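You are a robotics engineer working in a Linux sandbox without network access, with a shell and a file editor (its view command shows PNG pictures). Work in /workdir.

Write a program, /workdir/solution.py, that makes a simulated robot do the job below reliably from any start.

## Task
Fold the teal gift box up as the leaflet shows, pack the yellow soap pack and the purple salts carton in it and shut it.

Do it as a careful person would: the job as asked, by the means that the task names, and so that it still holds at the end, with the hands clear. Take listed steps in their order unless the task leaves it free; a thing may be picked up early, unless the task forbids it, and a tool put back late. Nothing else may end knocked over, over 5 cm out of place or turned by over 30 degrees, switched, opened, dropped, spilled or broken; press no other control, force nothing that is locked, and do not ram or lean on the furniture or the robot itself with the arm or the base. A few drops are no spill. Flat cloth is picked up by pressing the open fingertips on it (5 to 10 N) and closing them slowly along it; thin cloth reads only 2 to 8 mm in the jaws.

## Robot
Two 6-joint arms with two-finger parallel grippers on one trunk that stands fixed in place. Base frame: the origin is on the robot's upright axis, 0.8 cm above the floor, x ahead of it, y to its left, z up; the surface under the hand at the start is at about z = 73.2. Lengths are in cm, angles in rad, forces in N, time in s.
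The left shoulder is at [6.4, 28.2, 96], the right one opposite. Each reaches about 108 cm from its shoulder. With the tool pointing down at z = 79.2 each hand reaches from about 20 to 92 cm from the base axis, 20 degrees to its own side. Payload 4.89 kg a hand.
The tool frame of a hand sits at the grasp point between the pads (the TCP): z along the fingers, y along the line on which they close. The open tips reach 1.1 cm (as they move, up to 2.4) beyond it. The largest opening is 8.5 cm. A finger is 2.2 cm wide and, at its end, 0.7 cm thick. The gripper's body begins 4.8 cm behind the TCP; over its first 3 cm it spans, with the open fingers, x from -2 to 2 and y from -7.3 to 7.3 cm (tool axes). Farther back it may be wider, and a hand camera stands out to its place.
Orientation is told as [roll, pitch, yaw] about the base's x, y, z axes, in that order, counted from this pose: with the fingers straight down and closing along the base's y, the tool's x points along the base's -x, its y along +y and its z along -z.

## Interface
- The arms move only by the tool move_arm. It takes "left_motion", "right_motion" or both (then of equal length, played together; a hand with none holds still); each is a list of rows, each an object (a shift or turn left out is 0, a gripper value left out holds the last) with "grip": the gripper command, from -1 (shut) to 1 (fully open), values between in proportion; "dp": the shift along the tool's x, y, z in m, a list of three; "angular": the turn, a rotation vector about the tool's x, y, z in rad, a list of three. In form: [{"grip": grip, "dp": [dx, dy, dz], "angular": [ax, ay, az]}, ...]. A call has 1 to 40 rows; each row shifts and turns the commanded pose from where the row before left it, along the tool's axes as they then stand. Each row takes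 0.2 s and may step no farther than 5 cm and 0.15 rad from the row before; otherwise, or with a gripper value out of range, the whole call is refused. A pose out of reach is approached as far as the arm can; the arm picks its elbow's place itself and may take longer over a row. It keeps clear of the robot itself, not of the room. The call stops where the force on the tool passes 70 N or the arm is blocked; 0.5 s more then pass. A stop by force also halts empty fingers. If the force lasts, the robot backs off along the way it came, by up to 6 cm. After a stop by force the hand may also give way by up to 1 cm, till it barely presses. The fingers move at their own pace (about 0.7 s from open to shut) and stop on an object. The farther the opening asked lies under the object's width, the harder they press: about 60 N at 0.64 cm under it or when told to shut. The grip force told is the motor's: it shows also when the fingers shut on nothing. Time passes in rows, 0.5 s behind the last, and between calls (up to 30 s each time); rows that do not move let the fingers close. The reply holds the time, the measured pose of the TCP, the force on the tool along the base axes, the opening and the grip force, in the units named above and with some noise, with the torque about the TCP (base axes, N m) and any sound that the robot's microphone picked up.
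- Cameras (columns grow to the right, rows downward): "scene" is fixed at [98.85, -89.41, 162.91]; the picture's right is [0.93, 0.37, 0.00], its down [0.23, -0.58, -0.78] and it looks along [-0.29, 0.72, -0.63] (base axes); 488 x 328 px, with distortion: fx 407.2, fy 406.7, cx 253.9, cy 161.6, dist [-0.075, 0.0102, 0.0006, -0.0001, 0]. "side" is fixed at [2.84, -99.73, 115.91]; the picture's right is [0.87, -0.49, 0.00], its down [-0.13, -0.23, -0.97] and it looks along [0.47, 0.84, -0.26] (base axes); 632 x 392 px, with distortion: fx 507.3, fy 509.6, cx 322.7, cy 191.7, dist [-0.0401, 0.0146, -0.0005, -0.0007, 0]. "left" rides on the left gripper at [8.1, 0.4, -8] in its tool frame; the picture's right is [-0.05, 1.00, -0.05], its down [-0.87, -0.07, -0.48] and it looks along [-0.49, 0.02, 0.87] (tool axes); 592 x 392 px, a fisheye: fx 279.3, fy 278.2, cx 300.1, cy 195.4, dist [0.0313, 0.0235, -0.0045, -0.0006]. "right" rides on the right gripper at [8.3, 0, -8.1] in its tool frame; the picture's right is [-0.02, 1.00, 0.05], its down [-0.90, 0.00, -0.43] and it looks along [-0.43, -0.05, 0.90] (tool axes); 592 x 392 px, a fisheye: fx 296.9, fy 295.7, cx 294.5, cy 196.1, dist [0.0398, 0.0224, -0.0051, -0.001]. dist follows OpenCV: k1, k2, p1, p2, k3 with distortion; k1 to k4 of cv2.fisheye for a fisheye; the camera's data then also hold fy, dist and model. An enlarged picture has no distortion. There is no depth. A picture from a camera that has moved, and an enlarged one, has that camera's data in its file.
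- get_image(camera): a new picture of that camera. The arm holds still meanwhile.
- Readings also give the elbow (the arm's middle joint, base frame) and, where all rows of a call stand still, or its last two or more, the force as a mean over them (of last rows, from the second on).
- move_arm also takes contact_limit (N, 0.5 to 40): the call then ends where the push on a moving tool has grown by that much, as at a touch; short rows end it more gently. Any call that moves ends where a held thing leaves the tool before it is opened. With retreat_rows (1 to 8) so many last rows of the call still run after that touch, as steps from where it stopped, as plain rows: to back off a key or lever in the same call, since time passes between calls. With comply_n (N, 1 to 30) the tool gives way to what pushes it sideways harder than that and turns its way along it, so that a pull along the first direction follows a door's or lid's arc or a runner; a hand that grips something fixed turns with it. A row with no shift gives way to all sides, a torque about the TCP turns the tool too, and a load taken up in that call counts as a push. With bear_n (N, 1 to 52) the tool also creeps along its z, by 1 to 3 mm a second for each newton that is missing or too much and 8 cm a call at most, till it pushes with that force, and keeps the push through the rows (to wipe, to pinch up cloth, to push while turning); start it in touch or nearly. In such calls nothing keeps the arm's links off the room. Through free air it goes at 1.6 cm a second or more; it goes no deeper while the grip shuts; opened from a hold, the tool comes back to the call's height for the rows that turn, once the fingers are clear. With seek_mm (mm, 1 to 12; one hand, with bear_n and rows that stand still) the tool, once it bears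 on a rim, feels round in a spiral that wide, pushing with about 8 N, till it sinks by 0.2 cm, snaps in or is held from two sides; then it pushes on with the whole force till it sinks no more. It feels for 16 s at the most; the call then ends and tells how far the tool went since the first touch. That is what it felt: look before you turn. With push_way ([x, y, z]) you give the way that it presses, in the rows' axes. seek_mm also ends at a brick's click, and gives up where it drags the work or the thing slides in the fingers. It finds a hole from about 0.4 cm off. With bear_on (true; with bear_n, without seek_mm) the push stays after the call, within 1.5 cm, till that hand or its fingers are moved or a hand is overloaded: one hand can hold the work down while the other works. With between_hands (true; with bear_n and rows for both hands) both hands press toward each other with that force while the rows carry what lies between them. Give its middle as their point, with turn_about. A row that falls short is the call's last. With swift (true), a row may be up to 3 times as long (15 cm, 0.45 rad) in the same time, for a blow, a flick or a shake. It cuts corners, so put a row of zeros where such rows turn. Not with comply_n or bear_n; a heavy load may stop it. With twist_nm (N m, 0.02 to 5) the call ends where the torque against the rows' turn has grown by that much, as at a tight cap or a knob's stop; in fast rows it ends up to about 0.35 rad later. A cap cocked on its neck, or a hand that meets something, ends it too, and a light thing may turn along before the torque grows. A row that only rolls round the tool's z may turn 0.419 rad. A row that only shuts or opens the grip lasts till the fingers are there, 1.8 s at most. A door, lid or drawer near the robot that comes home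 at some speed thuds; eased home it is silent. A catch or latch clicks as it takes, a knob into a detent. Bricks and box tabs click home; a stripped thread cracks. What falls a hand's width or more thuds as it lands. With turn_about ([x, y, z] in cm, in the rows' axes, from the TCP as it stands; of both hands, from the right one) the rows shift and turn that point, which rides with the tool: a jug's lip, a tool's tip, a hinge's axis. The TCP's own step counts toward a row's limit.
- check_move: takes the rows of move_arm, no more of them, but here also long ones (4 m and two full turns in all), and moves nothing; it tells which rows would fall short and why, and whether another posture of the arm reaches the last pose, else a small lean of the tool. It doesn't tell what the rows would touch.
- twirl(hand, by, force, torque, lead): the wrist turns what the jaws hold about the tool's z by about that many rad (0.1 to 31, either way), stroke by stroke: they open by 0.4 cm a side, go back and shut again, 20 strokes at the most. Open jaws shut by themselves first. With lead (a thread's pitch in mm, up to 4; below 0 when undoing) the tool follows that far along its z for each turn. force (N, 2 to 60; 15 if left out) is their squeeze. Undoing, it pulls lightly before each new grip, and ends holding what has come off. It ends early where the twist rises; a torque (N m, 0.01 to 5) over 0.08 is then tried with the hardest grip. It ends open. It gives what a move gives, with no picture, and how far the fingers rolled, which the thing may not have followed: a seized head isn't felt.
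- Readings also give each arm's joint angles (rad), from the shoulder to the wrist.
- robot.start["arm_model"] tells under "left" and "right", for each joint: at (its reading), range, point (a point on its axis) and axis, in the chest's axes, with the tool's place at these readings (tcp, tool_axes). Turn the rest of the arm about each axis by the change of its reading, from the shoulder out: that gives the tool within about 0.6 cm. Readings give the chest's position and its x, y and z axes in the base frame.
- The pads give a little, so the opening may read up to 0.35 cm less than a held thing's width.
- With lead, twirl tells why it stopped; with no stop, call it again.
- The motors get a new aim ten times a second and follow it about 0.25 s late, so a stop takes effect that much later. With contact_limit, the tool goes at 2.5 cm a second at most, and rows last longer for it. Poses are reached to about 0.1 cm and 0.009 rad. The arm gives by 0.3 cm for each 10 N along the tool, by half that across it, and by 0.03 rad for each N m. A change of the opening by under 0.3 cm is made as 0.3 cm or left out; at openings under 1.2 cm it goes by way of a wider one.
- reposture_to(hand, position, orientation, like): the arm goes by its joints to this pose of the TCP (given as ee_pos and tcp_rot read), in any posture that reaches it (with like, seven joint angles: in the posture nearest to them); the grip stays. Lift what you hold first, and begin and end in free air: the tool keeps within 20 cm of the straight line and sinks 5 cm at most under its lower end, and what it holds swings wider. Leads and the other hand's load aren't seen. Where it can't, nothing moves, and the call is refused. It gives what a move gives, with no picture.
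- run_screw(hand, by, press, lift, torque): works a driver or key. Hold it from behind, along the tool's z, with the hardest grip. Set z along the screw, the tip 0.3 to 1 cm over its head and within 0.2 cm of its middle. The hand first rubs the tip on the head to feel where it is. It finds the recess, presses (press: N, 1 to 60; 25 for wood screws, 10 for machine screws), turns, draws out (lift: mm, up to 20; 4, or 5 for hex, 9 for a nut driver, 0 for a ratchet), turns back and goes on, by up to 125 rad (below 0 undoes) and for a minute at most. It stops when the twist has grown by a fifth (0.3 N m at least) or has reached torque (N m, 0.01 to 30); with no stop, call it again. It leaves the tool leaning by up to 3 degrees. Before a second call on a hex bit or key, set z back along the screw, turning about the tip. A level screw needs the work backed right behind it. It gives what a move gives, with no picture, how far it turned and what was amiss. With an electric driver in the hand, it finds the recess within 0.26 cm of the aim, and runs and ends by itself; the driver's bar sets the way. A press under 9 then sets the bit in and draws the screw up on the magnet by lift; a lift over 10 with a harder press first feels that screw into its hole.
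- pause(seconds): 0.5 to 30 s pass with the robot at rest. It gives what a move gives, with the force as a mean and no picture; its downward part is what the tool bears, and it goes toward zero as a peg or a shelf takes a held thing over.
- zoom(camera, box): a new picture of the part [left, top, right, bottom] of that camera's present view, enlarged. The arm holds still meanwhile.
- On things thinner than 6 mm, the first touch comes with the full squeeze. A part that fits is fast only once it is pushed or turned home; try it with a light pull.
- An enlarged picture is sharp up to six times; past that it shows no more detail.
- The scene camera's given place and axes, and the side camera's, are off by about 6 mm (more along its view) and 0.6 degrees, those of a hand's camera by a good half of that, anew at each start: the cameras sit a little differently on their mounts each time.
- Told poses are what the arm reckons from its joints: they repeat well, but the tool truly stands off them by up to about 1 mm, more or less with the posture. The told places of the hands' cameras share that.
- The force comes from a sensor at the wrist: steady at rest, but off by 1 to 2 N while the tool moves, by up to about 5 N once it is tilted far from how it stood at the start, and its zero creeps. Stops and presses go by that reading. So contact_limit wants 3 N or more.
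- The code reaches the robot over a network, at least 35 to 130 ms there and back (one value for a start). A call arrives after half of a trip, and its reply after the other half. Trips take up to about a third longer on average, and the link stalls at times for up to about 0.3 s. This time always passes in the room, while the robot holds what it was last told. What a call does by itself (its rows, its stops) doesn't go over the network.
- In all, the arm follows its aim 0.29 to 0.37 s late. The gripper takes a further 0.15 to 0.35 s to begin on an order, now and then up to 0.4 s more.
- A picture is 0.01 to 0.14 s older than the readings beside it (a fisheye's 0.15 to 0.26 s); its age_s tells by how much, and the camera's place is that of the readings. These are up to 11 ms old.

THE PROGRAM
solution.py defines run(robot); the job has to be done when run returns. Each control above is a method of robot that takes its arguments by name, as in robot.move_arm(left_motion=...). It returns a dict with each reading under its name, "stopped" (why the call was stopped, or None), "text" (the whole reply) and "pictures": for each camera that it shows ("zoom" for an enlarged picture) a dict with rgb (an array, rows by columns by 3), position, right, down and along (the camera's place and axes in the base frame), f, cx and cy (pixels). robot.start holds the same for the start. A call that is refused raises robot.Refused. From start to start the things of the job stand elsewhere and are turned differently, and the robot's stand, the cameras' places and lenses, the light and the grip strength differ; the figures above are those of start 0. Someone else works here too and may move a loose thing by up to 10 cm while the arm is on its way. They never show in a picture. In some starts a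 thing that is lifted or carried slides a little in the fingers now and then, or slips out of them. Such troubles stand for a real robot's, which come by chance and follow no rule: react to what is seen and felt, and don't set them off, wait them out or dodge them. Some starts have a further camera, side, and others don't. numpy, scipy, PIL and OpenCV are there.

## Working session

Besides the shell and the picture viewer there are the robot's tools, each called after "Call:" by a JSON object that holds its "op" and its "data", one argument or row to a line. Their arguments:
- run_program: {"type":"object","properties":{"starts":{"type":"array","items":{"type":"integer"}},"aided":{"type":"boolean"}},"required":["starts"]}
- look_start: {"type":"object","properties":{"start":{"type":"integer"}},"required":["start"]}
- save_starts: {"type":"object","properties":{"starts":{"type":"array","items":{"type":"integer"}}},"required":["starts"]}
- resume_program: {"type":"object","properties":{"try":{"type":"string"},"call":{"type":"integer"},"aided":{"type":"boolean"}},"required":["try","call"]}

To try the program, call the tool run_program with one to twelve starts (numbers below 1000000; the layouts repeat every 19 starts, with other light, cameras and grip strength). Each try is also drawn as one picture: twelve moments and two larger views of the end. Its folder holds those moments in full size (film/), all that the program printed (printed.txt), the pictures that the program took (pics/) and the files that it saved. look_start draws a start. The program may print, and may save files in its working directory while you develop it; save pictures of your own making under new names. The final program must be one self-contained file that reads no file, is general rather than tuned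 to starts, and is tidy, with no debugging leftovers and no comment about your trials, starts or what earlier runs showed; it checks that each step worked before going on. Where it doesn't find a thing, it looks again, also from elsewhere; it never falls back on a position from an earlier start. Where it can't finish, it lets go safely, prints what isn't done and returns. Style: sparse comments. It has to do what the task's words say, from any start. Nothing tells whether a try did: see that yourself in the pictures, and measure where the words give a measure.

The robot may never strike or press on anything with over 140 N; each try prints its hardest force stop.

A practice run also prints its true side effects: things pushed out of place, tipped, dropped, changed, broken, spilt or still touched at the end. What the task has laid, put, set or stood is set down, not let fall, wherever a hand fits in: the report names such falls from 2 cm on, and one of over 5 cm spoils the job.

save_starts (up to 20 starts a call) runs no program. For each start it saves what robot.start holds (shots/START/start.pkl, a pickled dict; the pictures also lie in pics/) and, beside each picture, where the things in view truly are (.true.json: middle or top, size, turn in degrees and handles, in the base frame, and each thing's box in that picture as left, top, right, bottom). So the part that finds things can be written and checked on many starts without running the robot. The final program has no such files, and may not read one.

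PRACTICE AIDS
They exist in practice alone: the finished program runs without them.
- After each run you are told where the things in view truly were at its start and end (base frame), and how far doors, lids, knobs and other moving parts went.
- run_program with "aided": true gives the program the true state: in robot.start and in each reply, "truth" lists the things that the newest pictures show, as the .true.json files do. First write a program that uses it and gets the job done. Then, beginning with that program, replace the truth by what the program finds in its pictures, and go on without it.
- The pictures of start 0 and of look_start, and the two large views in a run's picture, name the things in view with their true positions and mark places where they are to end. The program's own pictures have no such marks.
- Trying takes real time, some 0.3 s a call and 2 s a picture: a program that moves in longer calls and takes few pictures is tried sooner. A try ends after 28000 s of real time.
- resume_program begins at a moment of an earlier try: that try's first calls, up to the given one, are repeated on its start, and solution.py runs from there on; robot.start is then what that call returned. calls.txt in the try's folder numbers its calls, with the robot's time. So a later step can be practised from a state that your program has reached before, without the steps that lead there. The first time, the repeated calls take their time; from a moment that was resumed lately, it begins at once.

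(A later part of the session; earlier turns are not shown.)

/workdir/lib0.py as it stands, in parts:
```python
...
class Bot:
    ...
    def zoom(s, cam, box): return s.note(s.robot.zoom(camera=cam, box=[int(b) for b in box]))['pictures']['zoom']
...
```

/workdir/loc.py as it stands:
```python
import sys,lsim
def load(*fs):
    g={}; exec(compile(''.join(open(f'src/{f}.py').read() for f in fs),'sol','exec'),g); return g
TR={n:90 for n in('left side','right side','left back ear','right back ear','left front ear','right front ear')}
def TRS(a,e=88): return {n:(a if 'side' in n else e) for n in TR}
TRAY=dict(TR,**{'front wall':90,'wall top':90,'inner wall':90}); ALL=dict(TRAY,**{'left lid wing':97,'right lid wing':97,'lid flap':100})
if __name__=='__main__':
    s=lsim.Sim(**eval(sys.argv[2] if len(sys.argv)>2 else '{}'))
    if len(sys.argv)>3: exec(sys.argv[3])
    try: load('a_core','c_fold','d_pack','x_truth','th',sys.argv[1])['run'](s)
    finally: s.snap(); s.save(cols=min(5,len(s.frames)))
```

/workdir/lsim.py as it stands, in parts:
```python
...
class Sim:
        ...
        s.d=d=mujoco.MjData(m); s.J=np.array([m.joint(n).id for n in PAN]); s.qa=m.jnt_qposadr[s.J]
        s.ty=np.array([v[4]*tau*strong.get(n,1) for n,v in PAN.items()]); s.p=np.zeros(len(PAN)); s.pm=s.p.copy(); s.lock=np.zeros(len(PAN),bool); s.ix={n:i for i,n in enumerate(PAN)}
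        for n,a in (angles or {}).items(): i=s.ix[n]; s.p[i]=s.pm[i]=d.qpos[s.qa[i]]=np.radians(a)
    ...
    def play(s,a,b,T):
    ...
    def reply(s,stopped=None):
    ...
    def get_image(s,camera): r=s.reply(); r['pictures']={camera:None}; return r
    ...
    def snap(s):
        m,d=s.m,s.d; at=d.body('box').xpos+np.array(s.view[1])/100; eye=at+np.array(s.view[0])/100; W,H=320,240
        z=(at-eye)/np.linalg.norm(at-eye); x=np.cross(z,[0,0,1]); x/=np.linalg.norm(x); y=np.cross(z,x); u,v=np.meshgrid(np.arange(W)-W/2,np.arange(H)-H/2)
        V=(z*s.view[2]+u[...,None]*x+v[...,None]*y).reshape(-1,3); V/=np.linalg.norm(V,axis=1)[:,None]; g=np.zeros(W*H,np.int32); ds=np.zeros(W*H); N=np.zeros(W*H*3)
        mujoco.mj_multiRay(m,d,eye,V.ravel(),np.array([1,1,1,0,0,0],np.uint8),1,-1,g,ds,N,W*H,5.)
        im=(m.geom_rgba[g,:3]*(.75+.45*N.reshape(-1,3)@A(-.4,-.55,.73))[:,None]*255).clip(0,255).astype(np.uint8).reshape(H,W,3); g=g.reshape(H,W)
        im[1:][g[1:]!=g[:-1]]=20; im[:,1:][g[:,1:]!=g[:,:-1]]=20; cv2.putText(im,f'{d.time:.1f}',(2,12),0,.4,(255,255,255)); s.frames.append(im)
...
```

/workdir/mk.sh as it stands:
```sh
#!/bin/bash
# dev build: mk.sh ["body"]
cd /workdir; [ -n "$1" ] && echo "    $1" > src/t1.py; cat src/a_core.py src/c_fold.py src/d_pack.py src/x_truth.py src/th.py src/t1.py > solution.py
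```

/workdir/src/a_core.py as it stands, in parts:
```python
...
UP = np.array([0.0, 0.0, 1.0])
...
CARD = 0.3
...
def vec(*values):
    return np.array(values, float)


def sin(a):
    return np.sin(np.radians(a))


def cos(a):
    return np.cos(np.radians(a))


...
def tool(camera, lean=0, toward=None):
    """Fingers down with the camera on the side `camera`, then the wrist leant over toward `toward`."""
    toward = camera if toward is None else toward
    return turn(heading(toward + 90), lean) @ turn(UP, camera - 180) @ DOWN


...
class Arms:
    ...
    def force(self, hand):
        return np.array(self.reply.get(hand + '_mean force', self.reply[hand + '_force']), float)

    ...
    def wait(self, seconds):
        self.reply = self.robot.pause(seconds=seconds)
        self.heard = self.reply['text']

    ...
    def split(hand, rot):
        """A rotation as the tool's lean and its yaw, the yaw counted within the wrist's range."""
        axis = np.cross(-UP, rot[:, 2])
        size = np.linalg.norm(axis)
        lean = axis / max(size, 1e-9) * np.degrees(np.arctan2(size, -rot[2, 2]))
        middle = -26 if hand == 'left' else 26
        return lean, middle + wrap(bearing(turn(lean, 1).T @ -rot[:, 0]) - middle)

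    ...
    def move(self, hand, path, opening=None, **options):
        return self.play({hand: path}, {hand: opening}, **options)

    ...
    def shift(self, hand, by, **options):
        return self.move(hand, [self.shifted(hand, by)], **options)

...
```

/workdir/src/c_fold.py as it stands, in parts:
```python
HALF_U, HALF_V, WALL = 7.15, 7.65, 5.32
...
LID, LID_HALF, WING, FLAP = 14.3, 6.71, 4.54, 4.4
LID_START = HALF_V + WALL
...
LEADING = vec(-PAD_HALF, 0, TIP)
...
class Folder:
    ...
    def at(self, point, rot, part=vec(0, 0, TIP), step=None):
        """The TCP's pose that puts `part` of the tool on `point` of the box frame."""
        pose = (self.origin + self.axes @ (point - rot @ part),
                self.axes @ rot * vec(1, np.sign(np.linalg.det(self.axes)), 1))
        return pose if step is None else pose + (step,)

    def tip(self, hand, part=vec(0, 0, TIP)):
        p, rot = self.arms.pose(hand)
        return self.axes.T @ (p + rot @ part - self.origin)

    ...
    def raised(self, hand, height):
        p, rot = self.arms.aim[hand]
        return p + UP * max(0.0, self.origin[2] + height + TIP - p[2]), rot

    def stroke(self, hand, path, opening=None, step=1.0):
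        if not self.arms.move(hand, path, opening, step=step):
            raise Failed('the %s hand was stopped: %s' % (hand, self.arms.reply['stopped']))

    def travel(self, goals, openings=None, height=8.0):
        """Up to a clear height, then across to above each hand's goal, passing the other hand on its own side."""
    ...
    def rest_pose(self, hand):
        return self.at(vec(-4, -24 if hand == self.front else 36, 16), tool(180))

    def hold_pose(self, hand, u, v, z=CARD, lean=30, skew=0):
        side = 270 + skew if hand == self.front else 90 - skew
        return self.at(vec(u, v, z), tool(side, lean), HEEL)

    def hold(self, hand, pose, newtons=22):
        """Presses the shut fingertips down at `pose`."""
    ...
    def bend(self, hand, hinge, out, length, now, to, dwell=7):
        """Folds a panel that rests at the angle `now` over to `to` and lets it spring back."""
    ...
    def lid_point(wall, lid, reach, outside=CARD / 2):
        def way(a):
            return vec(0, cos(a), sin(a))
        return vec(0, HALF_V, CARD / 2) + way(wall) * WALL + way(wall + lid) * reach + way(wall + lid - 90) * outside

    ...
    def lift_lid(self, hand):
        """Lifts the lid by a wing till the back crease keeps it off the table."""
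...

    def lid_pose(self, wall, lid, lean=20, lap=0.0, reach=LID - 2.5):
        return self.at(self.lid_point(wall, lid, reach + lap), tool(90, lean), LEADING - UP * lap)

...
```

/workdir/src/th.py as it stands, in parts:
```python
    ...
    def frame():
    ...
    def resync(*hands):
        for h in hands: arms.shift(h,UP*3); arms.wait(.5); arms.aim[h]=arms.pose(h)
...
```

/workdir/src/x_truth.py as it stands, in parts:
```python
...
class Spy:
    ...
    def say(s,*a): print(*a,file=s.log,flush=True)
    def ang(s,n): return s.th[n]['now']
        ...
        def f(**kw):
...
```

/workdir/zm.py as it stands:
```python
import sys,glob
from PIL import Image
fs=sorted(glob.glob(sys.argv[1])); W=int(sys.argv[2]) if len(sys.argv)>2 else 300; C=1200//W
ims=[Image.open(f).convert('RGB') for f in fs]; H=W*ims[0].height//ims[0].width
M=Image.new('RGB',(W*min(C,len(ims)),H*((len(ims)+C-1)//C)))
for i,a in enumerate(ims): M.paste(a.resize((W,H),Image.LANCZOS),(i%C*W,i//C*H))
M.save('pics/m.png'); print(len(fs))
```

Call:
{"op": "resume_program", "data": {
  "try": "027_start17",
  "call": 147,
  "aided": true
}}

```text
start 17: the program ran to its end; ended at 486 s after 42 calls; force stops 0; side effects: gift lid is still touched; picture: runs/029_start17/film.png
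truly, at the start (base frame, cm): teal gift box middle [65.7, 1.5, 74.5], turned 0.0 degrees; yellow soap pack middle [55.1, 37.6, 75.3], turned -71.0 degrees; teal gift box inside top [65.7, 1.7, 74.7], turned 0.0 degrees; purple salts carton middle [57.9, -28.4, 75.3], turned -80.0 degrees; teal gift box left lid wing middle [56.9, 21.9, 74.5], turned to 0.0 degrees (shut 90.0, open 0.0); teal gift box lid middle [65.6, 21.6, 74.5], turned to 0.0 degrees (shut 90.0, open 0.0); teal gift box lid flap middle [65.6, 30.9, 74.5], turned to 0.0 degrees (shut 90.0, open 0.0); teal gift box left back ear middle [55.9, 11.7, 74.5], turned to 0.0 degrees (shut 90.0, open 0.0); teal gift box back wall middle [65.7, 11.8, 74.5], turned to -0.0 degrees (shut 90.0, open 0.0); teal gift box left front ear middle [56.0, -8.8, 74.5], turned to -0.0 degrees (shut 90.0, open 0.0); teal gift box right lid wing middle [74.3, 22.0, 74.5], turned to 0.0 degrees (shut 90.0, open 0.0); teal gift box inner wall middle [65.8, -14.8, 74.5], turned to 0.0 degrees (shut 90.0, open 0.0); teal gift box wall top middle [65.8, -11.8, 74.5], turned to -0.0 degrees (shut 90.0, open 0.0); teal gift box front wall middle [65.8, -8.8, 74.5], turned to -0.0 degrees (shut 90.0, open 0.0); teal gift box right back ear middle [75.5, 11.8, 74.5], turned to 0.0 degrees (shut 90.0, open 0.0); teal gift box left side middle [55.9, 1.4, 74.5], turned to -0.0 degrees (shut 90.0, open 0.0)
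truly, at the end (base frame, cm): teal gift box middle [59.5, -3.5, 74.6], turned 1.0 degrees; yellow soap pack middle [41.9, 19.9, 75.3], turned -1.0 degrees; teal gift box inside top [59.5, -3.3, 74.7], turned 1.0 degrees; purple salts carton middle [57.9, -28.4, 75.3], turned -80.0 degrees; teal gift box back wall middle [59.3, 5.7, 76.8], turned to 55.9 degrees (shut 90.0, open 0.0); teal gift box wall top middle [59.6, -10.9, 79.8], turned to 91.0 degrees (shut 90.0, open 0.0); teal gift box lid middle [59.3, 5.2, 85.8], turned to 49.5 degrees (shut 90.0, open 0.0); teal gift box left back ear middle [55.1, 3.9, 77.2], turned to 87.3 degrees (shut 90.0, open 0.0); teal gift box right back ear middle [63.6, 4.0, 77.2], turned to 88.5 degrees (shut 90.0, open 0.0); teal gift box inner wall middle [59.6, -10.5, 77.2], turned to 88.2 degrees (shut 90.0, open 0.0); teal gift box front wall middle [59.6, -11.2, 77.2], turned to 89.5 degrees (shut 90.0, open 0.0); teal gift box lid flap middle [59.4, 1.2, 93.0], turned to 66.8 degrees (shut 90.0, open 0.0); teal gift box right lid wing middle [65.8, 3.3, 85.6], turned to 98.4 degrees (shut 90.0, open 0.0); teal gift box left lid wing middle [52.9, 3.1, 85.6], turned to 96.6 degrees (shut 90.0, open 0.0); teal gift box right side middle [66.7, -3.4, 77.2], turned to 89.5 degrees (shut 90.0, open 0.0); teal gift box left side middle [52.3, -3.6, 77.2], turned to 89.4 degrees (shut 90.0, open 0.0)
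truly, parts that move: teal gift box left lid wing turns from 90 (shut) to 0 (open) degrees: 0 at the start, 0 to 98 on the way, 96.6 at the end; teal gift box lid turns from 90 (shut) to 0 (open) degrees: 0 at the start, -0.3 to 79.2 on the way, 49.5 at the end; teal gift box lid flap turns from 90 (shut) to 0 (open) degrees: 0 at the start, 0 to 122.2 on the way, 66.8 at the end; teal gift box left back ear turns from 90 (shut) to 0 (open) degrees: 0 at the start, 0 to 90 on the way, 87.3 at the end; teal gift box back wall turns from 90 (shut) to 0 (open) degrees: -0 at the start, -0.2 to 90.5 on the way, 55.9 at the end; teal gift box left front ear turns from 90 (shut) to 0 (open) degrees: -0 at the start, -0 to -0 on the way, -0 at the end; teal gift box right lid wing turns from 90 (shut) to 0 (open) degrees: 0 at the start, 0 to 98.6 on the way, 98.4 at the end; teal gift box inner wall turns from 90 (shut) to 0 (open) degrees: 0 at the start, 0 to 88.2 on the way, 88.2 at the end
```

```bash
cd /workdir; R=runs/$(ls runs | tail -1); echo $R; cut -c1-200 $R/log.txt | sed 's/ \[\]$//'
```

```text
runs/029_start17
   tip [-6.03  6.19] F [ 0.62 -3.31  1.14] [0.16 3.69 0.16] lid 78.7 [-0.2, 81.3] fl 111.7 box -0.9
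   tip [-6.21  6.15] F [ 0.38 -2.03  0.89] [ 0.14  2.2  -0.18] lid 78.8 [-0.3, 81.3] fl 107.5 box -1.0
   tip [-6.43  6.13] F [ 0.   -1.46  0.75] [ 0.24  1.89 -0.14] lid 78.9 [-0.3, 81.3] fl 102.1 box -1.0
   tip [-6.68  6.14] F [-0.07 -0.75  0.42] [ 0.26  1.   -0.16] lid 79.2 [-0.3, 81.3] fl 96.4 box -1.0
   tip [-6.87  6.15] F [-0.04  0.    0.51] [ 0.32  0.63 -0.22] lid 78.4 [-0.2, 81.7] fl 93.9 box -1.2
   tip [-7.14  6.08] F [-0.16 -0.54  1.07] [ 0.28  0.9  -0.21] lid 76.5 [-0.1, 82.0] fl 91.5 box -1.3
   tip [-7.38  6.08] F [ 0.29 -0.36  0.62] [ 0.28  0.62 -0.3 ] lid 76.1 [-0.1, 82.0] fl 88.7 box -1.3
   tip [-7.57  6.11] F [-0.31 -0.25  0.51] [ 0.37  0.7  -0.29] lid 76.0 [-0.1, 82.0] fl 86.1 box -1.3
back off
   tip [-7.57  6.1 ] F [-0.13  0.24  0.12] [-0.53 -0.3   0.53] lid 48.9 [5.2, 85.9] fl 66.9 box -3.3
   tip [-4.64 11.08] F [-0.16 -0.34 -0.02] [-0.36 -0.42  0.01] lid 49.3 [5.3, 85.9] fl 66.8 box -3.4
   tip [-2.81  9.67] F [-0.11 -0.28  0.31] [-0.36 -0.39  0.03] lid 49.4 [5.2, 85.9] fl 66.8 box -3.4
   tip [-3.1   8.26] F [-0.11 -0.19  0.09] [-0.39 -0.34  0.06] lid 49.4 [5.2, 85.9] fl 66.8 box -3.5
   tip [-3.22  7.58] F [-0.01  0.15  0.3 ] [-0.43 -0.35  0.04] lid 49.4 [5.2, 85.9] fl 66.8 box -3.5
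   tip [-3.3   6.91] F [-0.09 -0.15  0.09] [-0.4  -0.33  0.02] lid 49.4 [5.2, 85.9] fl 66.8 box -3.5
   tip [-3.3   6.44] F [-0.12 -0.03  0.29] [-0.42 -0.34  0.02] lid 49.4 [5.2, 85.9] fl 66.8 box -3.5
   tip [-3.31  6.01] F [-0.29 -0.3   0.26] [-0.41 -0.34  0.03] lid 49.4 [5.2, 85.9] fl 66.8 box -3.5
quick
   tip [-3.31  8.98] F [-0.35  0.   -0.14] [-0.53 -0.4   0.08] lid 49.5 [5.2, 85.9] fl 66.8 box -3.5
   tip [-3.31  4.45] F [-0.05 -0.1   0.34] [-0.53 -0.41  0.  ] lid 49.5 [5.2, 85.9] fl 66.8 box -3.5
quick
   tip [-3.4   8.91] F [-0.29 -0.14 -0.06] [-0.71 -0.51 -0.02] lid 49.5 [5.2, 85.8] fl 66.8 box -3.5
   tip [-3.4   8.91] F [-0.26 -0.22 -0.11] [-0.76 -0.61  0.06] lid 49.5 [5.2, 85.8] fl 66.8 box -3.5
```

```bash
cd /workdir && cat > src/t1.py <<'E'
    frame(); h=f.back; spy.quiet=True; spy.get_image(camera='scene')
    def F(s=''): arms.wait(.6); t=spy.th['lid']; spy.say(s,'tip',f.tip(h,LEADING)[1:],'F',arms.force(h),'lid',t['now'],t['centre'][1:],'fl',spy.ang('lid flap'),[l for l in arms.reply['text'].split('\n') if 'heard' in l])
    held=lambda: spy.th['lid']['centre'][2]<80.1
    F()
    for d in (0,.5,1,1.6,2.2,2.7):
        if d: arms.shift(h,-UP*d,step=.2); F('press'); arms.shift(h,UP*d,step=.2)
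        for i in range(4): arms.shift(h,UP*.4,step=.1); F()
        if held(): break
        arms.shift(h,-UP*1.6,step=.2)
    for d,st in ((1.2,4),(1.6,.5),(1.6,4),(2.2,4)):
        arms.shift(h,-UP*d,step=.2); F('again'); arms.shift(h,UP*d,step=st); F('quick')
    if held():
        for i in range(7): arms.shift(h,-UP*(.9 if i==0 else .1),step=.2); F('probe')
E
./mk.sh
```

```text
(no output)
```

Call:
{"op": "resume_program", "data": {
  "try": "023_start17",
  "call": 150,
  "aided": true
}}

```text
start 17: the program ran to its end; ended at 456 s after 40 calls; force stops 0; side effects: gift lid is still touched; picture: runs/030_start17/film.png
truly, at the start (base frame, cm): teal gift box middle [65.7, 1.5, 74.5], turned 0.0 degrees; yellow soap pack middle [55.1, 37.6, 75.3], turned -71.0 degrees; teal gift box inside top [65.7, 1.7, 74.7], turned 0.0 degrees; purple salts carton middle [57.9, -28.4, 75.3], turned -80.0 degrees; teal gift box left lid wing middle [56.9, 21.9, 74.5], turned to 0.0 degrees (shut 90.0, open 0.0); teal gift box lid middle [65.6, 21.6, 74.5], turned to 0.0 degrees (shut 90.0, open 0.0); teal gift box lid flap middle [65.6, 30.9, 74.5], turned to 0.0 degrees (shut 90.0, open 0.0); teal gift box left back ear middle [55.9, 11.7, 74.5], turned to 0.0 degrees (shut 90.0, open 0.0); teal gift box back wall middle [65.7, 11.8, 74.5], turned to -0.0 degrees (shut 90.0, open 0.0); teal gift box left front ear middle [56.0, -8.8, 74.5], turned to -0.0 degrees (shut 90.0, open 0.0); teal gift box right lid wing middle [74.3, 22.0, 74.5], turned to 0.0 degrees (shut 90.0, open 0.0); teal gift box inner wall middle [65.8, -14.8, 74.5], turned to 0.0 degrees (shut 90.0, open 0.0); teal gift box wall top middle [65.8, -11.8, 74.5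], turned to -0.0 degrees (shut 90.0, open 0.0); teal gift box front wall middle [65.8, -8.8, 74.5], turned to -0.0 degrees (shut 90.0, open 0.0); teal gift box right back ear middle [75.5, 11.8, 74.5], turned to 0.0 degrees (shut 90.0, open 0.0); teal gift box left side middle [55.9, 1.4, 74.5], turned to -0.0 degrees (shut 90.0, open 0.0)
truly, at the end (base frame, cm): teal gift box middle [59.6, -0.4, 74.5], turned 1.0 degrees; yellow soap pack middle [41.9, 19.9, 75.3], turned -1.0 degrees; purple salts carton middle [57.9, -28.4, 75.3], turned -80.0 degrees; teal gift box lid middle [59.6, 0.3, 79.5], turned to 94.8 degrees (shut 90.0, open 0.0); teal gift box wall top middle [59.8, -7.8, 79.8], turned to 91.2 degrees (shut 90.0, open 0.0); teal gift box lid flap middle [59.7, -7.0, 77.0], turned to 84.9 degrees (shut 90.0, open 0.0); teal gift box front wall middle [59.8, -8.1, 77.2], turned to 89.5 degrees (shut 90.0, open 0.0); teal gift box right lid wing middle [66.0, 0.1, 77.5], turned to 98.2 degrees (shut 90.0, open 0.0); teal gift box left lid wing middle [53.1, -0.1, 77.5], turned to 96.5 degrees (shut 90.0, open 0.0); teal gift box left side middle [52.5, -0.6, 77.2], turned to 89.7 degrees (shut 90.0, open 0.0); teal gift box right side middle [66.8, -0.3, 77.2], turned to 89.7 degrees (shut 90.0, open 0.0); teal gift box back wall middle [59.5, 7.3, 77.2], turned to 87.8 degrees (shut 90.0, open 0.0); teal gift box left back ear middle [55.2, 6.8, 77.2], turned to 89.5 degrees (shut 90.0, open 0.0); teal gift box right back ear middle [63.7, 7.0, 77.2], turned to 89.5 degrees (shut 90.0, open 0.0); gift box leaflet middle [90.6, 11.5, 87.7], turned -85.0 degrees; yellow t-shirt middle [83.9, -39.3, 78.2], its own corners (two of the hem, then the upper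 outer ends) [[92.0, -37.8, 74.9], [85.0, -39.5, 74.9], [78.7, -29.4, 74.9], [90.3, -46.2, 74.9]], the middle of its top edge [75.3, -37.5, 75.1], 20% lying open
truly, parts that move: teal gift box left lid wing turns from 90 (shut) to 0 (open) degrees: 0 at the start, 0 to 98 on the way, 96.5 at the end; teal gift box lid turns from 90 (shut) to 0 (open) degrees: 0 at the start, -0.8 to 94.8 on the way, 94.8 at the end; teal gift box lid flap turns from 90 (shut) to 0 (open) degrees: 0 at the start, 0 to 137.8 on the way, 84.9 at the end; teal gift box left back ear turns from 90 (shut) to 0 (open) degrees: 0 at the start, 0 to 90 on the way, 89.5 at the end; teal gift box back wall turns from 90 (shut) to 0 (open) degrees: -0 at the start, -0 to 90.5 on the way, 87.8 at the end; teal gift box left front ear turns from 90 (shut) to 0 (open) degrees: -0 at the start, -0 to -0 on the way, -0 at the end; teal gift box right lid wing turns from 90 (shut) to 0 (open) degrees: 0 at the start, 0 to 98.6 on the way, 98.2 at the end; teal gift box inner wall turns from 90 (shut) to 0 (open) degrees: 0 at the start, 0 to 0 on the way, 0 at the end
```

```bash
cd /workdir; R=runs/$(ls runs | tail -1); echo $R; cut -c1-200 $R/log.txt | sed 's/ \[\]$//'
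```

```text
runs/030_start17
 tip [-4.08  5.87] F [-0.68  0.11  3.16] lid 92.2 [0.0, 79.5] fl 88.0
 tip [-4.09  6.11] F [-0.43  0.97  0.38] lid 92.3 [0.1, 79.7] fl 87.8
 tip [-4.1   6.44] F [-0.86  0.34 -0.58] lid 92.2 [0.2, 79.9] fl 87.6
 tip [-4.17  6.81] F [-0.34  0.25  0.1 ] lid 92.2 [0.2, 79.9] fl 87.6
 tip [-4.18  7.23] F [-0.62  0.3  -0.16] lid 92.2 [0.2, 79.9] fl 87.6
again tip [-4.19  6.07] F [-0.15 -0.77  0.48] lid 93.6 [0.2, 79.7] fl 86.2
quick tip [-4.21  7.22] F [-0.43  0.3   0.14] lid 93.6 [0.2, 79.7] fl 86.2
again tip [-4.22  5.86] F [-1.54  0.24  4.79] lid 94.5 [0.2, 79.5] fl 85.3
quick tip [-4.19  7.18] F [-0.2  -0.13 -0.63] lid 92.2 [0.2, 79.9] fl 87.5
again tip [-4.23  5.83] F [-1.92  0.36  6.03] lid 94.8 [0.2, 79.5] fl 85.0
quick tip [-4.22  7.2 ] F [-0.43  0.56 -0.05] lid 94.7 [0.2, 79.5] fl 85.1
again tip [-4.25  5.8 ] F [-4.4   1.5  18.22] lid 94.6 [0.2, 79.5] fl 85.2
quick tip [-4.2   7.21] F [ 0.02  0.01 -0.13] lid 94.7 [0.3, 79.5] fl 85.1
probe tip [-4.2   6.36] F [-0.45  0.6   0.27] lid 94.7 [0.3, 79.5] fl 85.1
probe tip [-4.22  6.27] F [-0.39  0.55  0.16] lid 94.7 [0.3, 79.5] fl 85.1
probe tip [-4.21  6.17] F [-0.44  0.13 -0.05] lid 94.7 [0.3, 79.5] fl 85.1
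probe tip [-4.22  6.09] F [-0.42  0.19 -0.16] lid 94.7 [0.3, 79.5] fl 85.1
probe tip [-4.22  5.98] F [-0.71  0.45 -0.08] lid 94.7 [0.3, 79.5] fl 85.1
probe tip [-4.21  5.88] F [-0.56  0.54  0.01] lid 94.7 [0.3, 79.5] fl 85.1
probe tip [-4.21  5.84] F [-0.29  0.22  1.68] lid 94.8 [0.3, 79.5] fl 84.9
```

```bash
cd /workdir
cp src/c_fold.py src/old_c_fold_handover.py
python3 - <<'E'
s=open('src/c_fold.py').read()
a=s.index("    def lid_pose")
s=s[:a]+'''    def lid_pose(self, wall, lid, lean, reach, lap=0.0):
        return self.at(self.lid_point(wall, lid, reach + lap), tool(90, lean), LEADING - UP * lap)

    def swing_lid(self, hand):
        """Gets under the lid, stands the back wall up, then slides down near the lid's crease and bends that."""
        far = LID - 2.5
        first = self.lid_pose(12, 0, 35, far, 2.5)
        clear = (first[0] + self.axes[:, 1] * 6, first[1])
        self.travel({hand: clear}, height=19)
        path = [clear + (2.5,), first] + [self.lid_pose(wall, lid, 35, far, 2.5) for wall, lid in ((20, 0), (32, 3), (45, 8))]
        path += [self.lid_pose(wall, lid, 35, far) for wall, lid in ((55, 12), (66, 13), (77, 14), (86, 13))]
        self.stroke(hand, path + [self.lid_pose(87, 8, 30, PRESS_AT)], step=1.8)
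        self.stroke(hand, [self.lid_pose(90, lid, 32 - lid / 3, PRESS_AT) for lid in (12, 22, 32, 42, 50)])

    def guide_pose(self, lid, flap, reach):
        a = 90 + lid + flap
        point = self.lid_point(90, lid, LID, 0) + vec(0, cos(a), sin(a)) * reach + vec(0, sin(a), -cos(a)) * CARD / 2
        return self.at(point, tool(270, 15), LEADING)

    def tuck(self):
        """One finger lowers the lid while the other steers the flap in behind the inner wall."""
        def front(v, z, lean):
            return self.at(vec(0, v, z), tool(270, lean), LEADING)

        def back(lid):
            return self.lid_pose(90, lid, max(0, 0.45 * (84 - lid)), PRESS_AT)
        self.stroke(self.front, [front(-6, 7.5, 35), front(-12, 9, 25), front(-12, 13, 15)], step=2)
        self.stroke(self.back, [back(58), back(66)])
        self.stroke(self.front, [self.guide_pose(*at) for at in np.linspace((64, 30, 3.5), (62, 114, 3.0), 11)])
        self.arms.play({self.back: [back(lid) for lid in np.linspace(66, 83, 10)],
                        self.front: [self.guide_pose(*at) for at in np.linspace((62, 114, 3.0), (75, 110, 2.9), 8)]})
        self.stroke(self.front, [front(-7.5, 6.4, 15) + (0.4,), front(-12, 8, 20)], step=2)
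        self.stroke(self.back, [back(100)], step=0.15)


PRESS_AT = 4.5


'''
open('src/c_fold.py','w').write(s)
E
sed -i "s/s.ty=np.array(\[v\[4\]\*tau\*strong.get(n,1)/s.ty=np.array([v[4]*tau*strong.get(n,1)*(.55 if n in('lid','lid flap','back wall') else 1)/" lsim.py
cat > src/t1.py <<'E'
    frame(); Z=lambda:spy.zoom(camera='scene',box=[215,140,335,220]) if not spy.local else robot.snap(); h=f.back
    def F(t=2): arms.wait(t); spy.say('   tip',f.tip(h,LEADING),'F',arms.force(h),[round(spy.ang(n),1) for n in('back wall','lid','lid flap') if n in spy.th])
    if not spy.local:
        arms.shift('left',vec(0,1,1)); resync('left','right'); f.hold(f.front,f.hold_pose(f.front,0,LID_START+3))
        f.bend(f.back,vec(0,LID_START+LID,0),90,FLAP,16,97,.5)
    frame(); hp=f.hold_pose(f.front,0,-HALF_V+0.15,z=WALL+CARD,lean=35)
    if spy.local: f.origin=f.origin+getattr(robot,'err',0)
    f.travel({f.front:hp,f.back:f.rest_pose(f.back)}); f.hold(f.front,hp,10)
    f.lift_lid(f.back); f.swing_lid(f.back)
    def sw(hand,path,opening=None,step=1.0):
        arms.move(hand,path,opening,step=step); Z()
    f.stroke=sw; f.tuck(); F(10)
    arms.shift(h,UP*1.5,step=.15); arms.move(h,[f.raised(h,16)]); Z(); F(); F(30)
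E
./mk.sh; cat > flt.sh <<'E'
sed -e 's/[LR] front ear\/wall top [0-9]*,* *//g; s/\(front\|inner\) wall\/[LR] front ear [0-9]*,* *//g'
E
for mu in "muf=.7,muc=.6,mut=.5" "K=.5,muf=1.5,muc=.6,mut=.5"; do python3 loc.py t1 "dict(angles=dict(ALL,**{'lid flap':48}),$mu)" | sh flt.sh | cut -c1-170 | sed -n '12,25p'; done
```

```text
12 swing_lid t=27 B=88 lid=4  ~ wall top/R_pad 11, lid/L_pad 3
13 swing_lid t=29 B=90 lid=49  ~ back wall/L back ear 1, back wall/R back ear 1, wall top/R_pad 11, lid/L_pad 2
14 sw t=31 lid=48 box=58.0,-6.1,0  ~ lid/L_pad 1
15 sw t=32 lid=64 box=58.0,-6.2,0  ~ back wall/L back ear 1, back wall/R back ear 1, lid/L_pad 1
16 sw t=35 B=85 lid=68 fl=112 box=57.9,-6.4,0  ~ lid flap/R_pad 3
17 tuck t=38 B=87 lid=81 fl=109 box=57.9,-6.1,0 lF=-1,2,6 rF=-0,-3,-2  ~ L back ear/L lid wing 1, R back ear/R lid wing 1, lid flap/R_pad 3 GAP(3.6, 'L_blk', 'R_blk')
18 sw t=40 B=88 lid=84 fl=93  ~ lid/L_pad 6, lid flap/R_pad 2, inner wall/lid flap 1
19 sw t=42 I=91 B=89 lid=93 fl=86 box=57.8,-6.0,1 lF=-4,1,13  ~ L back ear/L lid wing 1, R back ear/R lid wing 1, inner wall/lid flap 1, L back ear/lid 27, lid/R back ear
20 F t=52 lF=-4,1,13  ~ L back ear/lid 23, lid/R back ear 26, inner wall/lid flap 1
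   tip [-0.14  3.25  5.5 ] F [-4.   1.2 13.4] [88.9, 93.0, 86.0]
21 run t=54 T=90 lid=91 fl=88 box=57.9,-6.0,1  ~ L back ear/lid 18, lid/R back ear 21, inner wall/lid flap 1
22 run t=55  ~ L back ear/lid 1, lid/R back ear 4, inner wall/lid flap 1
23 F t=57  ~ L back ear/lid 1, lid/R back ear 4, inner wall/lid flap 1
   tip [-0.    3.19 16.  ] F [-0. -0.  0.] [88.8, 91.4, 87.9]
12 swing_lid t=27 B=87 lid=7  ~ wall top/R_pad 10, lid flap/L_pad 1, lid flap/L_fola 1, lid/L_pad 5, lid/L_fola 1
13 swing_lid t=29 B=90 lid=48  ~ back wall/L back ear 1, back wall/R back ear 1, wall top/R_pad 10, lid/L_pad 2
14 sw t=31 T=89 box=58.0,-6.1,0  ~ lid/L_pad 2
15 sw t=32 lid=64  ~ back wall/R back ear 1, lid/L_pad 2
16 sw t=35 B=85 lid=66 fl=113 box=58.0,-6.5,0  ~ lid flap/R_pad 3
17 tuck t=38 B=87 lid=78 fl=110 box=57.9,-6.4,1 lF=-2,2,11 rF=0,-2,-3  ~ L back ear/L lid wing 1, R back ear/R lid wing 2, lid flap/R_pad 3 GAP(3.6, 'L_blk', 'R_blk')
18 sw t=40 T=90 I=91 B=88 lid=83 Rw=98 fl=94 box=57.9,-6.3,2  ~ L back ear/L lid wing 1, R back ear/R lid wing 2, lid flap/R_pad 3, inner wall/lid flap 1
19 sw t=42 Lbe=93 B=89 lid=93 Rw=97 fl=85 box=57.8,-6.1,2 lF=-4,1,13  ~ L back ear/L lid wing 2, R back ear/R lid wing 2, inner wall/lid flap 1, lid/R back ear 33, L back
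20 F t=52 box=57.9,-6.1,2 lF=-4,1,13  ~ L back ear/lid 15, lid/R back ear 33, inner wall/lid flap 1
   tip [-0.13  3.25  5.49] F [-3.7  1.2 13.3] [88.8, 93.4, 85.0]
21 run t=54 Lbe=90 lid=92 fl=87 box=58.0,-6.1,2  ~ L back ear/lid 9, lid/R back ear 20, inner wall/lid flap 1
22 run t=55  ~ L back ear/lid 3, lid/R back ear 7, inner wall/lid flap 1
23 F t=57  ~ L back ear/lid 3, lid/R back ear 7, inner wall/lid flap 1
   tip [-0.    3.19 16.  ] F [-0. -0.  0.] [88.7, 91.9, 86.7]
```

```bash
cd /workdir && python3 - <<'E'
s=open('src/c_fold.py').read()
s=s.replace("""        self.stroke(self.front, [self.guide_pose(*at) for at in np.linspace((64, 30, 3.5), (62, 114, 3.0), 11)])
        self.arms.play({self.back: [back(lid) for lid in np.linspace(66, 83, 10)],""","""        self.arms.play({self.back: [back(lid) for lid in np.linspace(66, 71, 11)],
                        self.front: [self.guide_pose(*at) for at in np.linspace((65, 30, 3.6), (62, 114, 3.0), 11)]})
        self.arms.play({self.back: [back(lid) for lid in np.linspace(71, 84, 10)],""")
open('src/c_fold.py','w').write(s)
E
./mk.sh; for e in "0,0,0" "0,.3,.15" "0,-.3,-.15" "0,-.3,.15"; do python3 loc.py t1 "dict(angles=dict(ALL,**{'lid flap':48}),muf=.9,muc=.6,mut=.5)" "s.err=lsim.A($e)" | sh flt.sh | cut -c1-150 | sed -n '16,19p'; done; sed -i 's/^        f.bend(f.back,vec(0,LID_START+LID,0),90,FLAP,16,97,.5)/&; arms.move(f.front,[f.raised(f.front,9)]); pack()/' src/t1.py; ./mk.sh
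```

```text
16 tuck t=34 B=86 lid=69 Rw=98 fl=122 box=58.0,-6.7,0 lF=-1,2,6 rF=0,-3,-1  ~ lid flap/R_pad 3, R back ear/R lid wing 1
17 tuck t=37 B=87 lid=81 Rw=97 fl=115 box=57.9,-6.4,0 lF=-1,2,8  ~ L back ear/L lid wing 1, R back ear/R lid wing 2, lid flap/R_pad 3 GAP(3.5, 'L_blk'
18 sw t=39 B=88 lid=84 fl=93  ~ R back ear/R lid wing 1, lid flap/R_pad 2, inner wall/lid flap 1 GAP(3.9, 'L_blk', 'R_blk')
19 sw t=41 Lbe=94 B=89 lid=93 fl=86 box=57.8,-6.2,0 lF=-4,1,14  ~ L back ear/L lid wing 1, R back ear/R lid wing 1, inner wall/lid flap 1, lid/R back 
16 tuck t=34 B=85 lid=67 fl=120 box=57.9,-6.6,0 lF=-1,2,7  ~ lid flap/R_pad 3, R back ear/R lid wing 1
17 tuck t=37 B=87 lid=79 fl=116 box=57.9,-6.2,0 lF=-1,2,7  ~ L back ear/L lid wing 1, R back ear/R lid wing 2, lid flap/R_pad 2 GAP(3.5, 'L_blk', 'R_b
18 sw t=39 B=88 lid=82 fl=94 box=57.9,-6.2,1  ~ R back ear/R lid wing 1, lid flap/R_pad 2, inner wall/lid flap 1 GAP(3.9, 'L_blk', 'R_blk')
19 sw t=41 Lbe=92 T=90 B=89 lid=93 fl=86 box=57.8,-6.0,1 lF=-3,1,11  ~ L back ear/L lid wing 1, R back ear/R lid wing 1, inner wall/lid flap 1, L back
16 tuck t=34 B=86 lid=72 fl=121 box=58.0,-6.6,0 lF=-1,3,6 rF=0,-4,-1  ~ lid flap/R_pad 5, R back ear/R lid wing 1
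17 tuck t=37 B=88 lid=83 fl=112 box=58.0,-6.5,-0 lF=-0,2,7 rF=-0,-3,-2  ~ L back ear/L lid wing 1, R back ear/R lid wing 1, lid flap/R_pad 4 GAP(3.6, 
18 sw t=39 T=90 lid=87 fl=92 box=58.0,-6.5,0  ~ lid flap/R_pad 2, inner wall/lid flap 1 GAP(3.9, 'L_blk', 'R_blk')
19 sw t=41 I=91 B=89 lid=93 fl=86 box=57.9,-6.3,0 lF=-4,1,16  ~ L back ear/L lid wing 1, R back ear/R lid wing 1, inner wall/lid flap 1, L back ear/li
16 tuck t=34 B=86 lid=69 fl=115 box=58.0,-6.7,-0 lF=-1,3,6 rF=0,-3,-1  ~ lid flap/R_pad 3
17 tuck t=37 B=87 lid=80 fl=109 box=57.9,-6.5,0 lF=-1,2,7  ~ L back ear/L lid wing 1, R back ear/R lid wing 1, lid flap/R_pad 3 GAP(3.5, 'L_blk', 'R_b
18 sw t=39 B=88 lid=83 fl=94  ~ R back ear/R lid wing 1, lid flap/R_pad 2, inner wall/lid flap 1 GAP(3.9, 'L_blk', 'R_blk')
19 sw t=41 I=91 B=89 lid=93 fl=86 box=57.9,-6.2,1 lF=-3,1,11  ~ L back ear/L lid wing 1, R back ear/R lid wing 1, inner wall/lid flap 1, lid/R back ea
```

Call:
{"op": "resume_program", "data": {
  "try": "020_start17",
  "call": 114,
  "aided": true
}}

```text
start 17: the program ran to its end; ended at 505 s after 63 calls; force stops 0; side effects: none; picture: runs/031_start17/film.png
truly, at the start (base frame, cm): teal gift box middle [65.7, 1.5, 74.5], turned 0.0 degrees; yellow soap pack middle [55.1, 37.6, 75.3], turned -71.0 degrees; teal gift box inside top [65.7, 1.7, 74.7], turned 0.0 degrees; purple salts carton middle [57.9, -28.4, 75.3], turned -80.0 degrees; teal gift box left lid wing middle [56.9, 21.9, 74.5], turned to 0.0 degrees (shut 90.0, open 0.0); teal gift box lid middle [65.6, 21.6, 74.5], turned to 0.0 degrees (shut 90.0, open 0.0); teal gift box lid flap middle [65.6, 30.9, 74.5], turned to 0.0 degrees (shut 90.0, open 0.0); teal gift box left back ear middle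 [55.9, 11.7, 74.5], turned to 0.0 degrees (shut 90.0, open 0.0); teal gift box back wall middle [65.7, 11.8, 74.5], turned to -0.0 degrees (shut 90.0, open 0.0); teal gift box left front ear middle [56.0, -8.8, 74.5], turned to -0.0 degrees (shut 90.0, open 0.0); teal gift box right lid wing middle [74.3, 22.0, 74.5], turned to 0.0 degrees (shut 90.0, open 0.0); teal gift box inner wall middle [65.8, -14.8, 74.5], turned to 0.0 degrees (shut 90.0, open 0.0); teal gift box wall top middle [65.8, -11.8, 74.5], turned to -0.0 degrees (shut 90.0, open 0.0); teal gift box front wall middle [65.8, -8.8, 74.5], turned to -0.0 degrees (shut 90.0, open 0.0); teal gift box right back ear middle [75.5, 11.8, 74.5], turned to 0.0 degrees (shut 90.0, open 0.0); teal gift box left side middle [55.9, 1.4, 74.5], turned to -0.0 degrees (shut 90.0, open 0.0)
truly, at the end (base frame, cm): teal gift box middle [59.6, -0.5, 74.5], turned 1.0 degrees; yellow soap pack middle [59.7, -2.9, 75.6], turned 1.0 degrees; purple salts carton middle [59.7, 2.5, 75.6], turned 1.0 degrees; teal gift box wall top middle [59.7, -7.9, 79.8], turned to 91.1 degrees (shut 90.0, open 0.0); teal gift box front wall middle [59.7, -8.2, 77.2], turned to 89.5 degrees (shut 90.0, open 0.0); teal gift box inner wall middle [59.7, -7.5, 77.2], turned to 88.1 degrees (shut 90.0, open 0.0); teal gift box lid flap middle [59.7, -7.1, 77.0], turned to 85.2 degrees (shut 90.0, open 0.0); teal gift box lid middle [59.6, 0.1, 79.5], turned to 94.6 degrees (shut 90.0, open 0.0); teal gift box back wall middle [59.4, 7.2, 77.2], turned to 88.0 degrees (shut 90.0, open 0.0); teal gift box left back ear middle [55.2, 6.7, 77.2], turned to 89.5 degrees (shut 90.0, open 0.0); teal gift box right back ear middle [63.7, 6.9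, 77.2], turned to 89.5 degrees (shut 90.0, open 0.0); teal gift box left lid wing middle [53.1, -0.2, 77.5], turned to 96.5 degrees (shut 90.0, open 0.0); teal gift box left side middle [52.4, -0.7, 77.2], turned to 89.7 degrees (shut 90.0, open 0.0); teal gift box right lid wing middle [66.0, 0.0, 77.5], turned to 98.5 degrees (shut 90.0, open 0.0); teal gift box right side middle [66.8, -0.4, 77.2], turned to 89.7 degrees (shut 90.0, open 0.0); gift box leaflet middle [90.6, 11.5, 87.7], turned -85.0 degrees
truly, parts that move: teal gift box left lid wing turns from 90 (shut) to 0 (open) degrees: 0 at the start, 0 to 98 on the way, 96.5 at the end; teal gift box lid turns from 90 (shut) to 0 (open) degrees: 0 at the start, -0.2 to 94.6 on the way, 94.6 at the end; teal gift box lid flap turns from 90 (shut) to 0 (open) degrees: 0 at the start, 0 to 117.4 on the way, 85.2 at the end; teal gift box left back ear turns from 90 (shut) to 0 (open) degrees: 0 at the start, 0 to 90.1 on the way, 89.5 at the end; teal gift box back wall turns from 90 (shut) to 0 (open) degrees: -0 at the start, -0.1 to 90.5 on the way, 88 at the end; teal gift box left front ear turns from 90 (shut) to 0 (open) degrees: -0 at the start, -0 to -0 on the way, -0 at the end; teal gift box right lid wing turns from 90 (shut) to 0 (open) degrees: 0 at the start, 0 to 98.6 on the way, 98.5 at the end; teal gift box inner wall turns from 90 (shut) to 0 (open) degrees: 0 at the start, 0 to 88.1 on the way, 88.1 at the end
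```

```bash
cd /workdir; R=runs/$(ls runs | tail -1); echo $R; cut -c1-200 $R/log.txt | sed -e 's/ s[oa][al][pt]s*=[^ ]*//g' | tail -22; python3 zm.py "$R/pics/*zoom*.png" 240
```

```text
runs/031_start17
40 lift_lid t=422 Lbe=88 F=89 B=59 lid=2 Lw=96 Rw=98 box=59.5,-0.3,1 TILT1 TILT1 TILT1 lF=-2,2,-1 w=0.27
41 lift_lid t=427 F=90 B=60 Lw=97 TILT1 TILT1 rF=0,0,10
42 lift_lid t=428 Lbe=86 B=30 lid=0 Lw=96 box=59.6,-0.5,1 w=0.27
43 lift_lid t=430 B=24 Lw=97 w=3.0
44 lift_lid t=431 w=3.0
45 travel t=433 Lw=96
46 swing_lid t=441 Lbe=89 Rbe=89 B=87 lid=6
47 swing_lid t=442 Lbe=90 Rbe=90 B=90 lid=46 lF=0,3,1
48 sw t=445
50 sw t=446 I=88 lid=60
52 tuck t=449 lid=62 fl=117 lF=-3,4,8 rF=2,-3,0
53 tuck t=452 lid=75 fl=114 lF=-2,3,9
54 sw t=454 lid=80 fl=96
56 sw t=457 B=88 lid=94 fl=85 lF=-2,0,9
58 F t=467 lF=-1,1,9
   tip [0.05 3.14 5.42] F [-1.45  0.62  8.91] [88.1, 94.5, 85.3]
59 run t=470 lid=95
60 run t=472
62 F t=474
   tip [-0.01  3.15 16.19] F [-1.2   0.63 -0.84] [88.0, 94.6, 85.2]
63 F t=505
   tip [-0.01  3.15 16.19] F [-1.14  0.62 -0.73] [88.0, 94.6, 85.2]
5
```

Call:
{"op": "save_starts", "data": {
  "starts": [19,20,21,22,23,24,25,26,27,28,29,30,31,32,33,34,35,36,37,38]
}}

```text
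shots/19: start.pkl, pics/000_scene.true.json, pics/000_right.true.json, pics/000_left.true.json, pics/000_side.true.json
shots/20: start.pkl, pics/000_scene.true.json, pics/000_right.true.json, pics/000_left.true.json, pics/000_side.true.json
shots/21: start.pkl, pics/000_scene.true.json, pics/000_right.true.json, pics/000_left.true.json, pics/000_side.true.json
shots/22: start.pkl, pics/000_scene.true.json, pics/000_right.true.json, pics/000_left.true.json, pics/000_side.true.json
shots/23: start.pkl, pics/000_scene.true.json, pics/000_right.true.json, pics/000_left.true.json, pics/000_side.true.json
shots/24: start.pkl, pics/000_scene.true.json, pics/000_right.true.json, pics/000_left.true.json, pics/000_side.true.json
shots/25: start.pkl, pics/000_scene.true.json, pics/000_right.true.json, pics/000_left.true.json, pics/000_side.true.json
shots/26: start.pkl, pics/000_scene.true.json, pics/000_right.true.json, pics/000_left.true.json, pics/000_side.true.json
shots/27: start.pkl, pics/000_scene.true.json, pics/000_right.true.json, pics/000_left.true.json, pics/000_side.true.json
shots/28: start.pkl, pics/000_scene.true.json, pics/000_right.true.json, pics/000_left.true.json, pics/000_side.true.json
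shots/29: start.pkl, pics/000_scene.true.json, pics/000_right.true.json, pics/000_left.true.json, pics/000_side.true.json
shots/30: start.pkl, pics/000_scene.true.json, pics/000_right.true.json, pics/000_left.true.json, pics/000_side.true.json
shots/31: start.pkl, pics/000_scene.true.json, pics/000_right.true.json, pics/000_left.true.json, pics/000_side.true.json
shots/32: start.pkl, pics/000_scene.true.json, pics/000_right.true.json, pics/000_left.true.json, pics/000_side.true.json
shots/33: start.pkl, pics/000_scene.true.json, pics/000_right.true.json, pics/000_left.true.json, pics/000_side.true.json
shots/34: start.pkl, pics/000_scene.true.json, pics/000_right.true.json, pics/000_left.true.json, pics/000_side.true.json
shots/35: start.pkl, pics/000_scene.true.json, pics/000_right.true.json, pics/000_left.true.json, pics/000_side.true.json
shots/36: start.pkl, pics/000_scene.true.json, pics/000_right.true.json, pics/000_left.true.json, pics/000_side.true.json
shots/37: start.pkl, pics/000_scene.true.json, pics/000_right.true.json, pics/000_left.true.json, pics/000_side.true.json
shots/38: start.pkl, pics/000_scene.true.json, pics/000_right.true.json, pics/000_left.true.json, pics/000_side.true.json
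```

```bash
cd /workdir; python3 - <<'E'
import json,glob,os
def th(s):
    T={}
    for f in glob.glob(f'shots/{s}/pics/*.true.json'):
        for t in json.load(open(f))['things']: T[t['name']]=t
    return T
names=set()
for l in range(19):
    for s in (l,l+19):
        T=th(s); names|={n for n in T if not n.startswith('teal')}
        g=lambda n:'%3.0f,%3.0f,%4.0f'%(*T[n]['centre'][:2],T[n].get('yaw',0)) if n in T else '-'
        if l<8 or s>18: print(s,g('teal gift box'),T['teal gift box']['size'],T['teal gift box']['foot_top_z'][0],'|',g('yellow soap pack'),'|',g('purple salts carton'),T['purple salts carton']['size'],'|',g('gift box leaflet'),'|',g('yellow t-shirt'),os.path.exists(f'shots/{s}/pics/000_side.png'))
print(names)
E
```

```text
0  68,  9, 107 [14.3, 15.3, 0.3] 73.2 |  70,-27,-119 |  59, 42,-157 [10.0, 5.0, 1.9] | - | - True
19  68,  9, 107 [14.3, 15.3, 0.3] 73.2 |  70,-27,-119 |  59, 42,-157 [10.0, 5.0, 1.9] | - | - True
1  72, -4, 102 [14.3, 15.3, 0.3] 73.5 |  67, 37,-146 |  74,-35,  69 [10.0, 5.0, 1.9] | - |  96,-41,   0 True
20  72, -4, 102 [14.3, 15.3, 0.3] 73.5 |  67, 37,-146 |  74,-35,  69 [10.0, 5.0, 1.9] | - |  96,-41,   0 True
2  53, -2, -60 [14.3, 15.3, 0.3] 74.0 |  66, 31, 106 |  57,-26,   4 [10.0, 5.0, 1.9] | - | - True
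21  53, -2, -60 [14.3, 15.3, 0.3] 74.0 |  66, 31, 106 |  57,-26,   4 [10.0, 5.0, 1.9] | - | - True
3  71,  6, 103 [14.3, 15.3, 0.3] 74.7 |  71, 32, -39 |  67,-38, -56 [10.0, 5.0, 1.9] | - | - True
22  71,  6, 103 [14.3, 15.3, 0.3] 74.7 |  71, 32, -39 |  67,-38, -56 [10.0, 5.0, 1.9] | - |  91,-46,   0 True
4  65,  6, 156 [14.3, 15.3, 0.3] 73.4 |  65, 37,  93 |  62,-34,-117 [10.0, 5.0, 1.9] | - | - True
23  65,  6, 156 [14.3, 15.3, 0.3] 73.4 |  65, 37,  93 |  62,-34,-117 [10.0, 5.0, 1.9] | - | - True
5  58, 23,  97 [14.3, 15.3, 0.3] 74.7 |  48, 40, -52 |  56,-30,  22 [10.0, 5.0, 1.9] |  90,  6, -86 | - True
24  58, 23,  97 [14.3, 15.3, 0.3] 74.7 |  48, 40, -52 |  56,-30,  22 [10.0, 5.0, 1.9] | - | - True
6  78, 10,  84 [14.3, 15.3, 0.3] 74.4 |  68, 45,-149 |  82,-28, 157 [10.0, 5.0, 1.9] | - | - True
25  78, 10,  84 [14.3, 15.3, 0.3] 74.4 |  68, 45,-149 |  82,-28, 157 [10.0, 5.0, 1.9] | - | - True
7  65, 18, 154 [14.3, 15.3, 0.3] 73.0 |  72,-25,-159 |  57, 39,   0 [10.0, 5.0, 1.9] | - |  92,-36,   0 True
26  65, 18, 154 [14.3, 15.3, 0.3] 73.0 |  72,-25,-159 |  57, 39,   0 [10.0, 5.0, 1.9] | - | - True
27  66,  4, 141 [14.3, 15.3, 0.3] 74.4 |  60, 38, 105 |  64,-32, -12 [10.0, 5.0, 1.9] | - | - True
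28  60,  6,  41 [14.3, 15.3, 0.3] 73.9 |  60, 38, -28 |  71,-31,  79 [10.0, 5.0, 1.9] | - | - True
29  49, 18, 157 [14.3, 15.3, 0.3] 73.5 |  57,-27, 168 |  63, 39,  98 [10.0, 5.0, 1.9] | - | - True
30  56,  9,  85 [14.3, 15.3, 0.3] 74.2 |  67, 25,  -4 |  53,-43,   3 [10.0, 5.0, 1.9] | - |  81,-53,   0 True
31  68, 17,-141 [14.3, 15.3, 0.3] 74.7 |  62, 55,  28 |  72,-18, -18 [10.0, 5.0, 1.9] | - | - True
32  59, -0, -37 [14.3, 15.3, 0.3] 74.7 |  59,-32,  -3 |  63, 38,-109 [10.0, 5.0, 1.9] | - |  88,-42,   0 True
33  70,  4,  49 [14.3, 15.3, 0.3] 74.4 |  70,-29, 150 |  71, 40, -20 [10.0, 5.0, 1.9] | - | - True
34  74,  3,  42 [14.3, 15.3, 0.3] 74.6 |  69,-32, 121 |  72, 32,  92 [10.0, 5.0, 1.9] | - |  91,-46,   0 True
35  77,  4,  45 [14.3, 15.3, 0.3] 74.8 |  65,-37, -35 |  70, 34, 163 [10.0, 5.0, 1.9] | - | - True
36  66,  2,   0 [14.3, 15.3, 0.3] 74.4 |  55, 38, -71 |  58,-28, -80 [10.0, 5.0, 1.9] | - | - True
37  50,  7, 162 [14.3, 15.3, 0.3] 74.3 |  49,-29, -82 |  51, 45, -91 [10.0, 5.0, 1.9] | - |  81,-37,   0 True
{'yellow t-shirt', 'white washing tub', 'gift box leaflet', 'purple salts carton', 'towel', 'yellow soap pack'}
```

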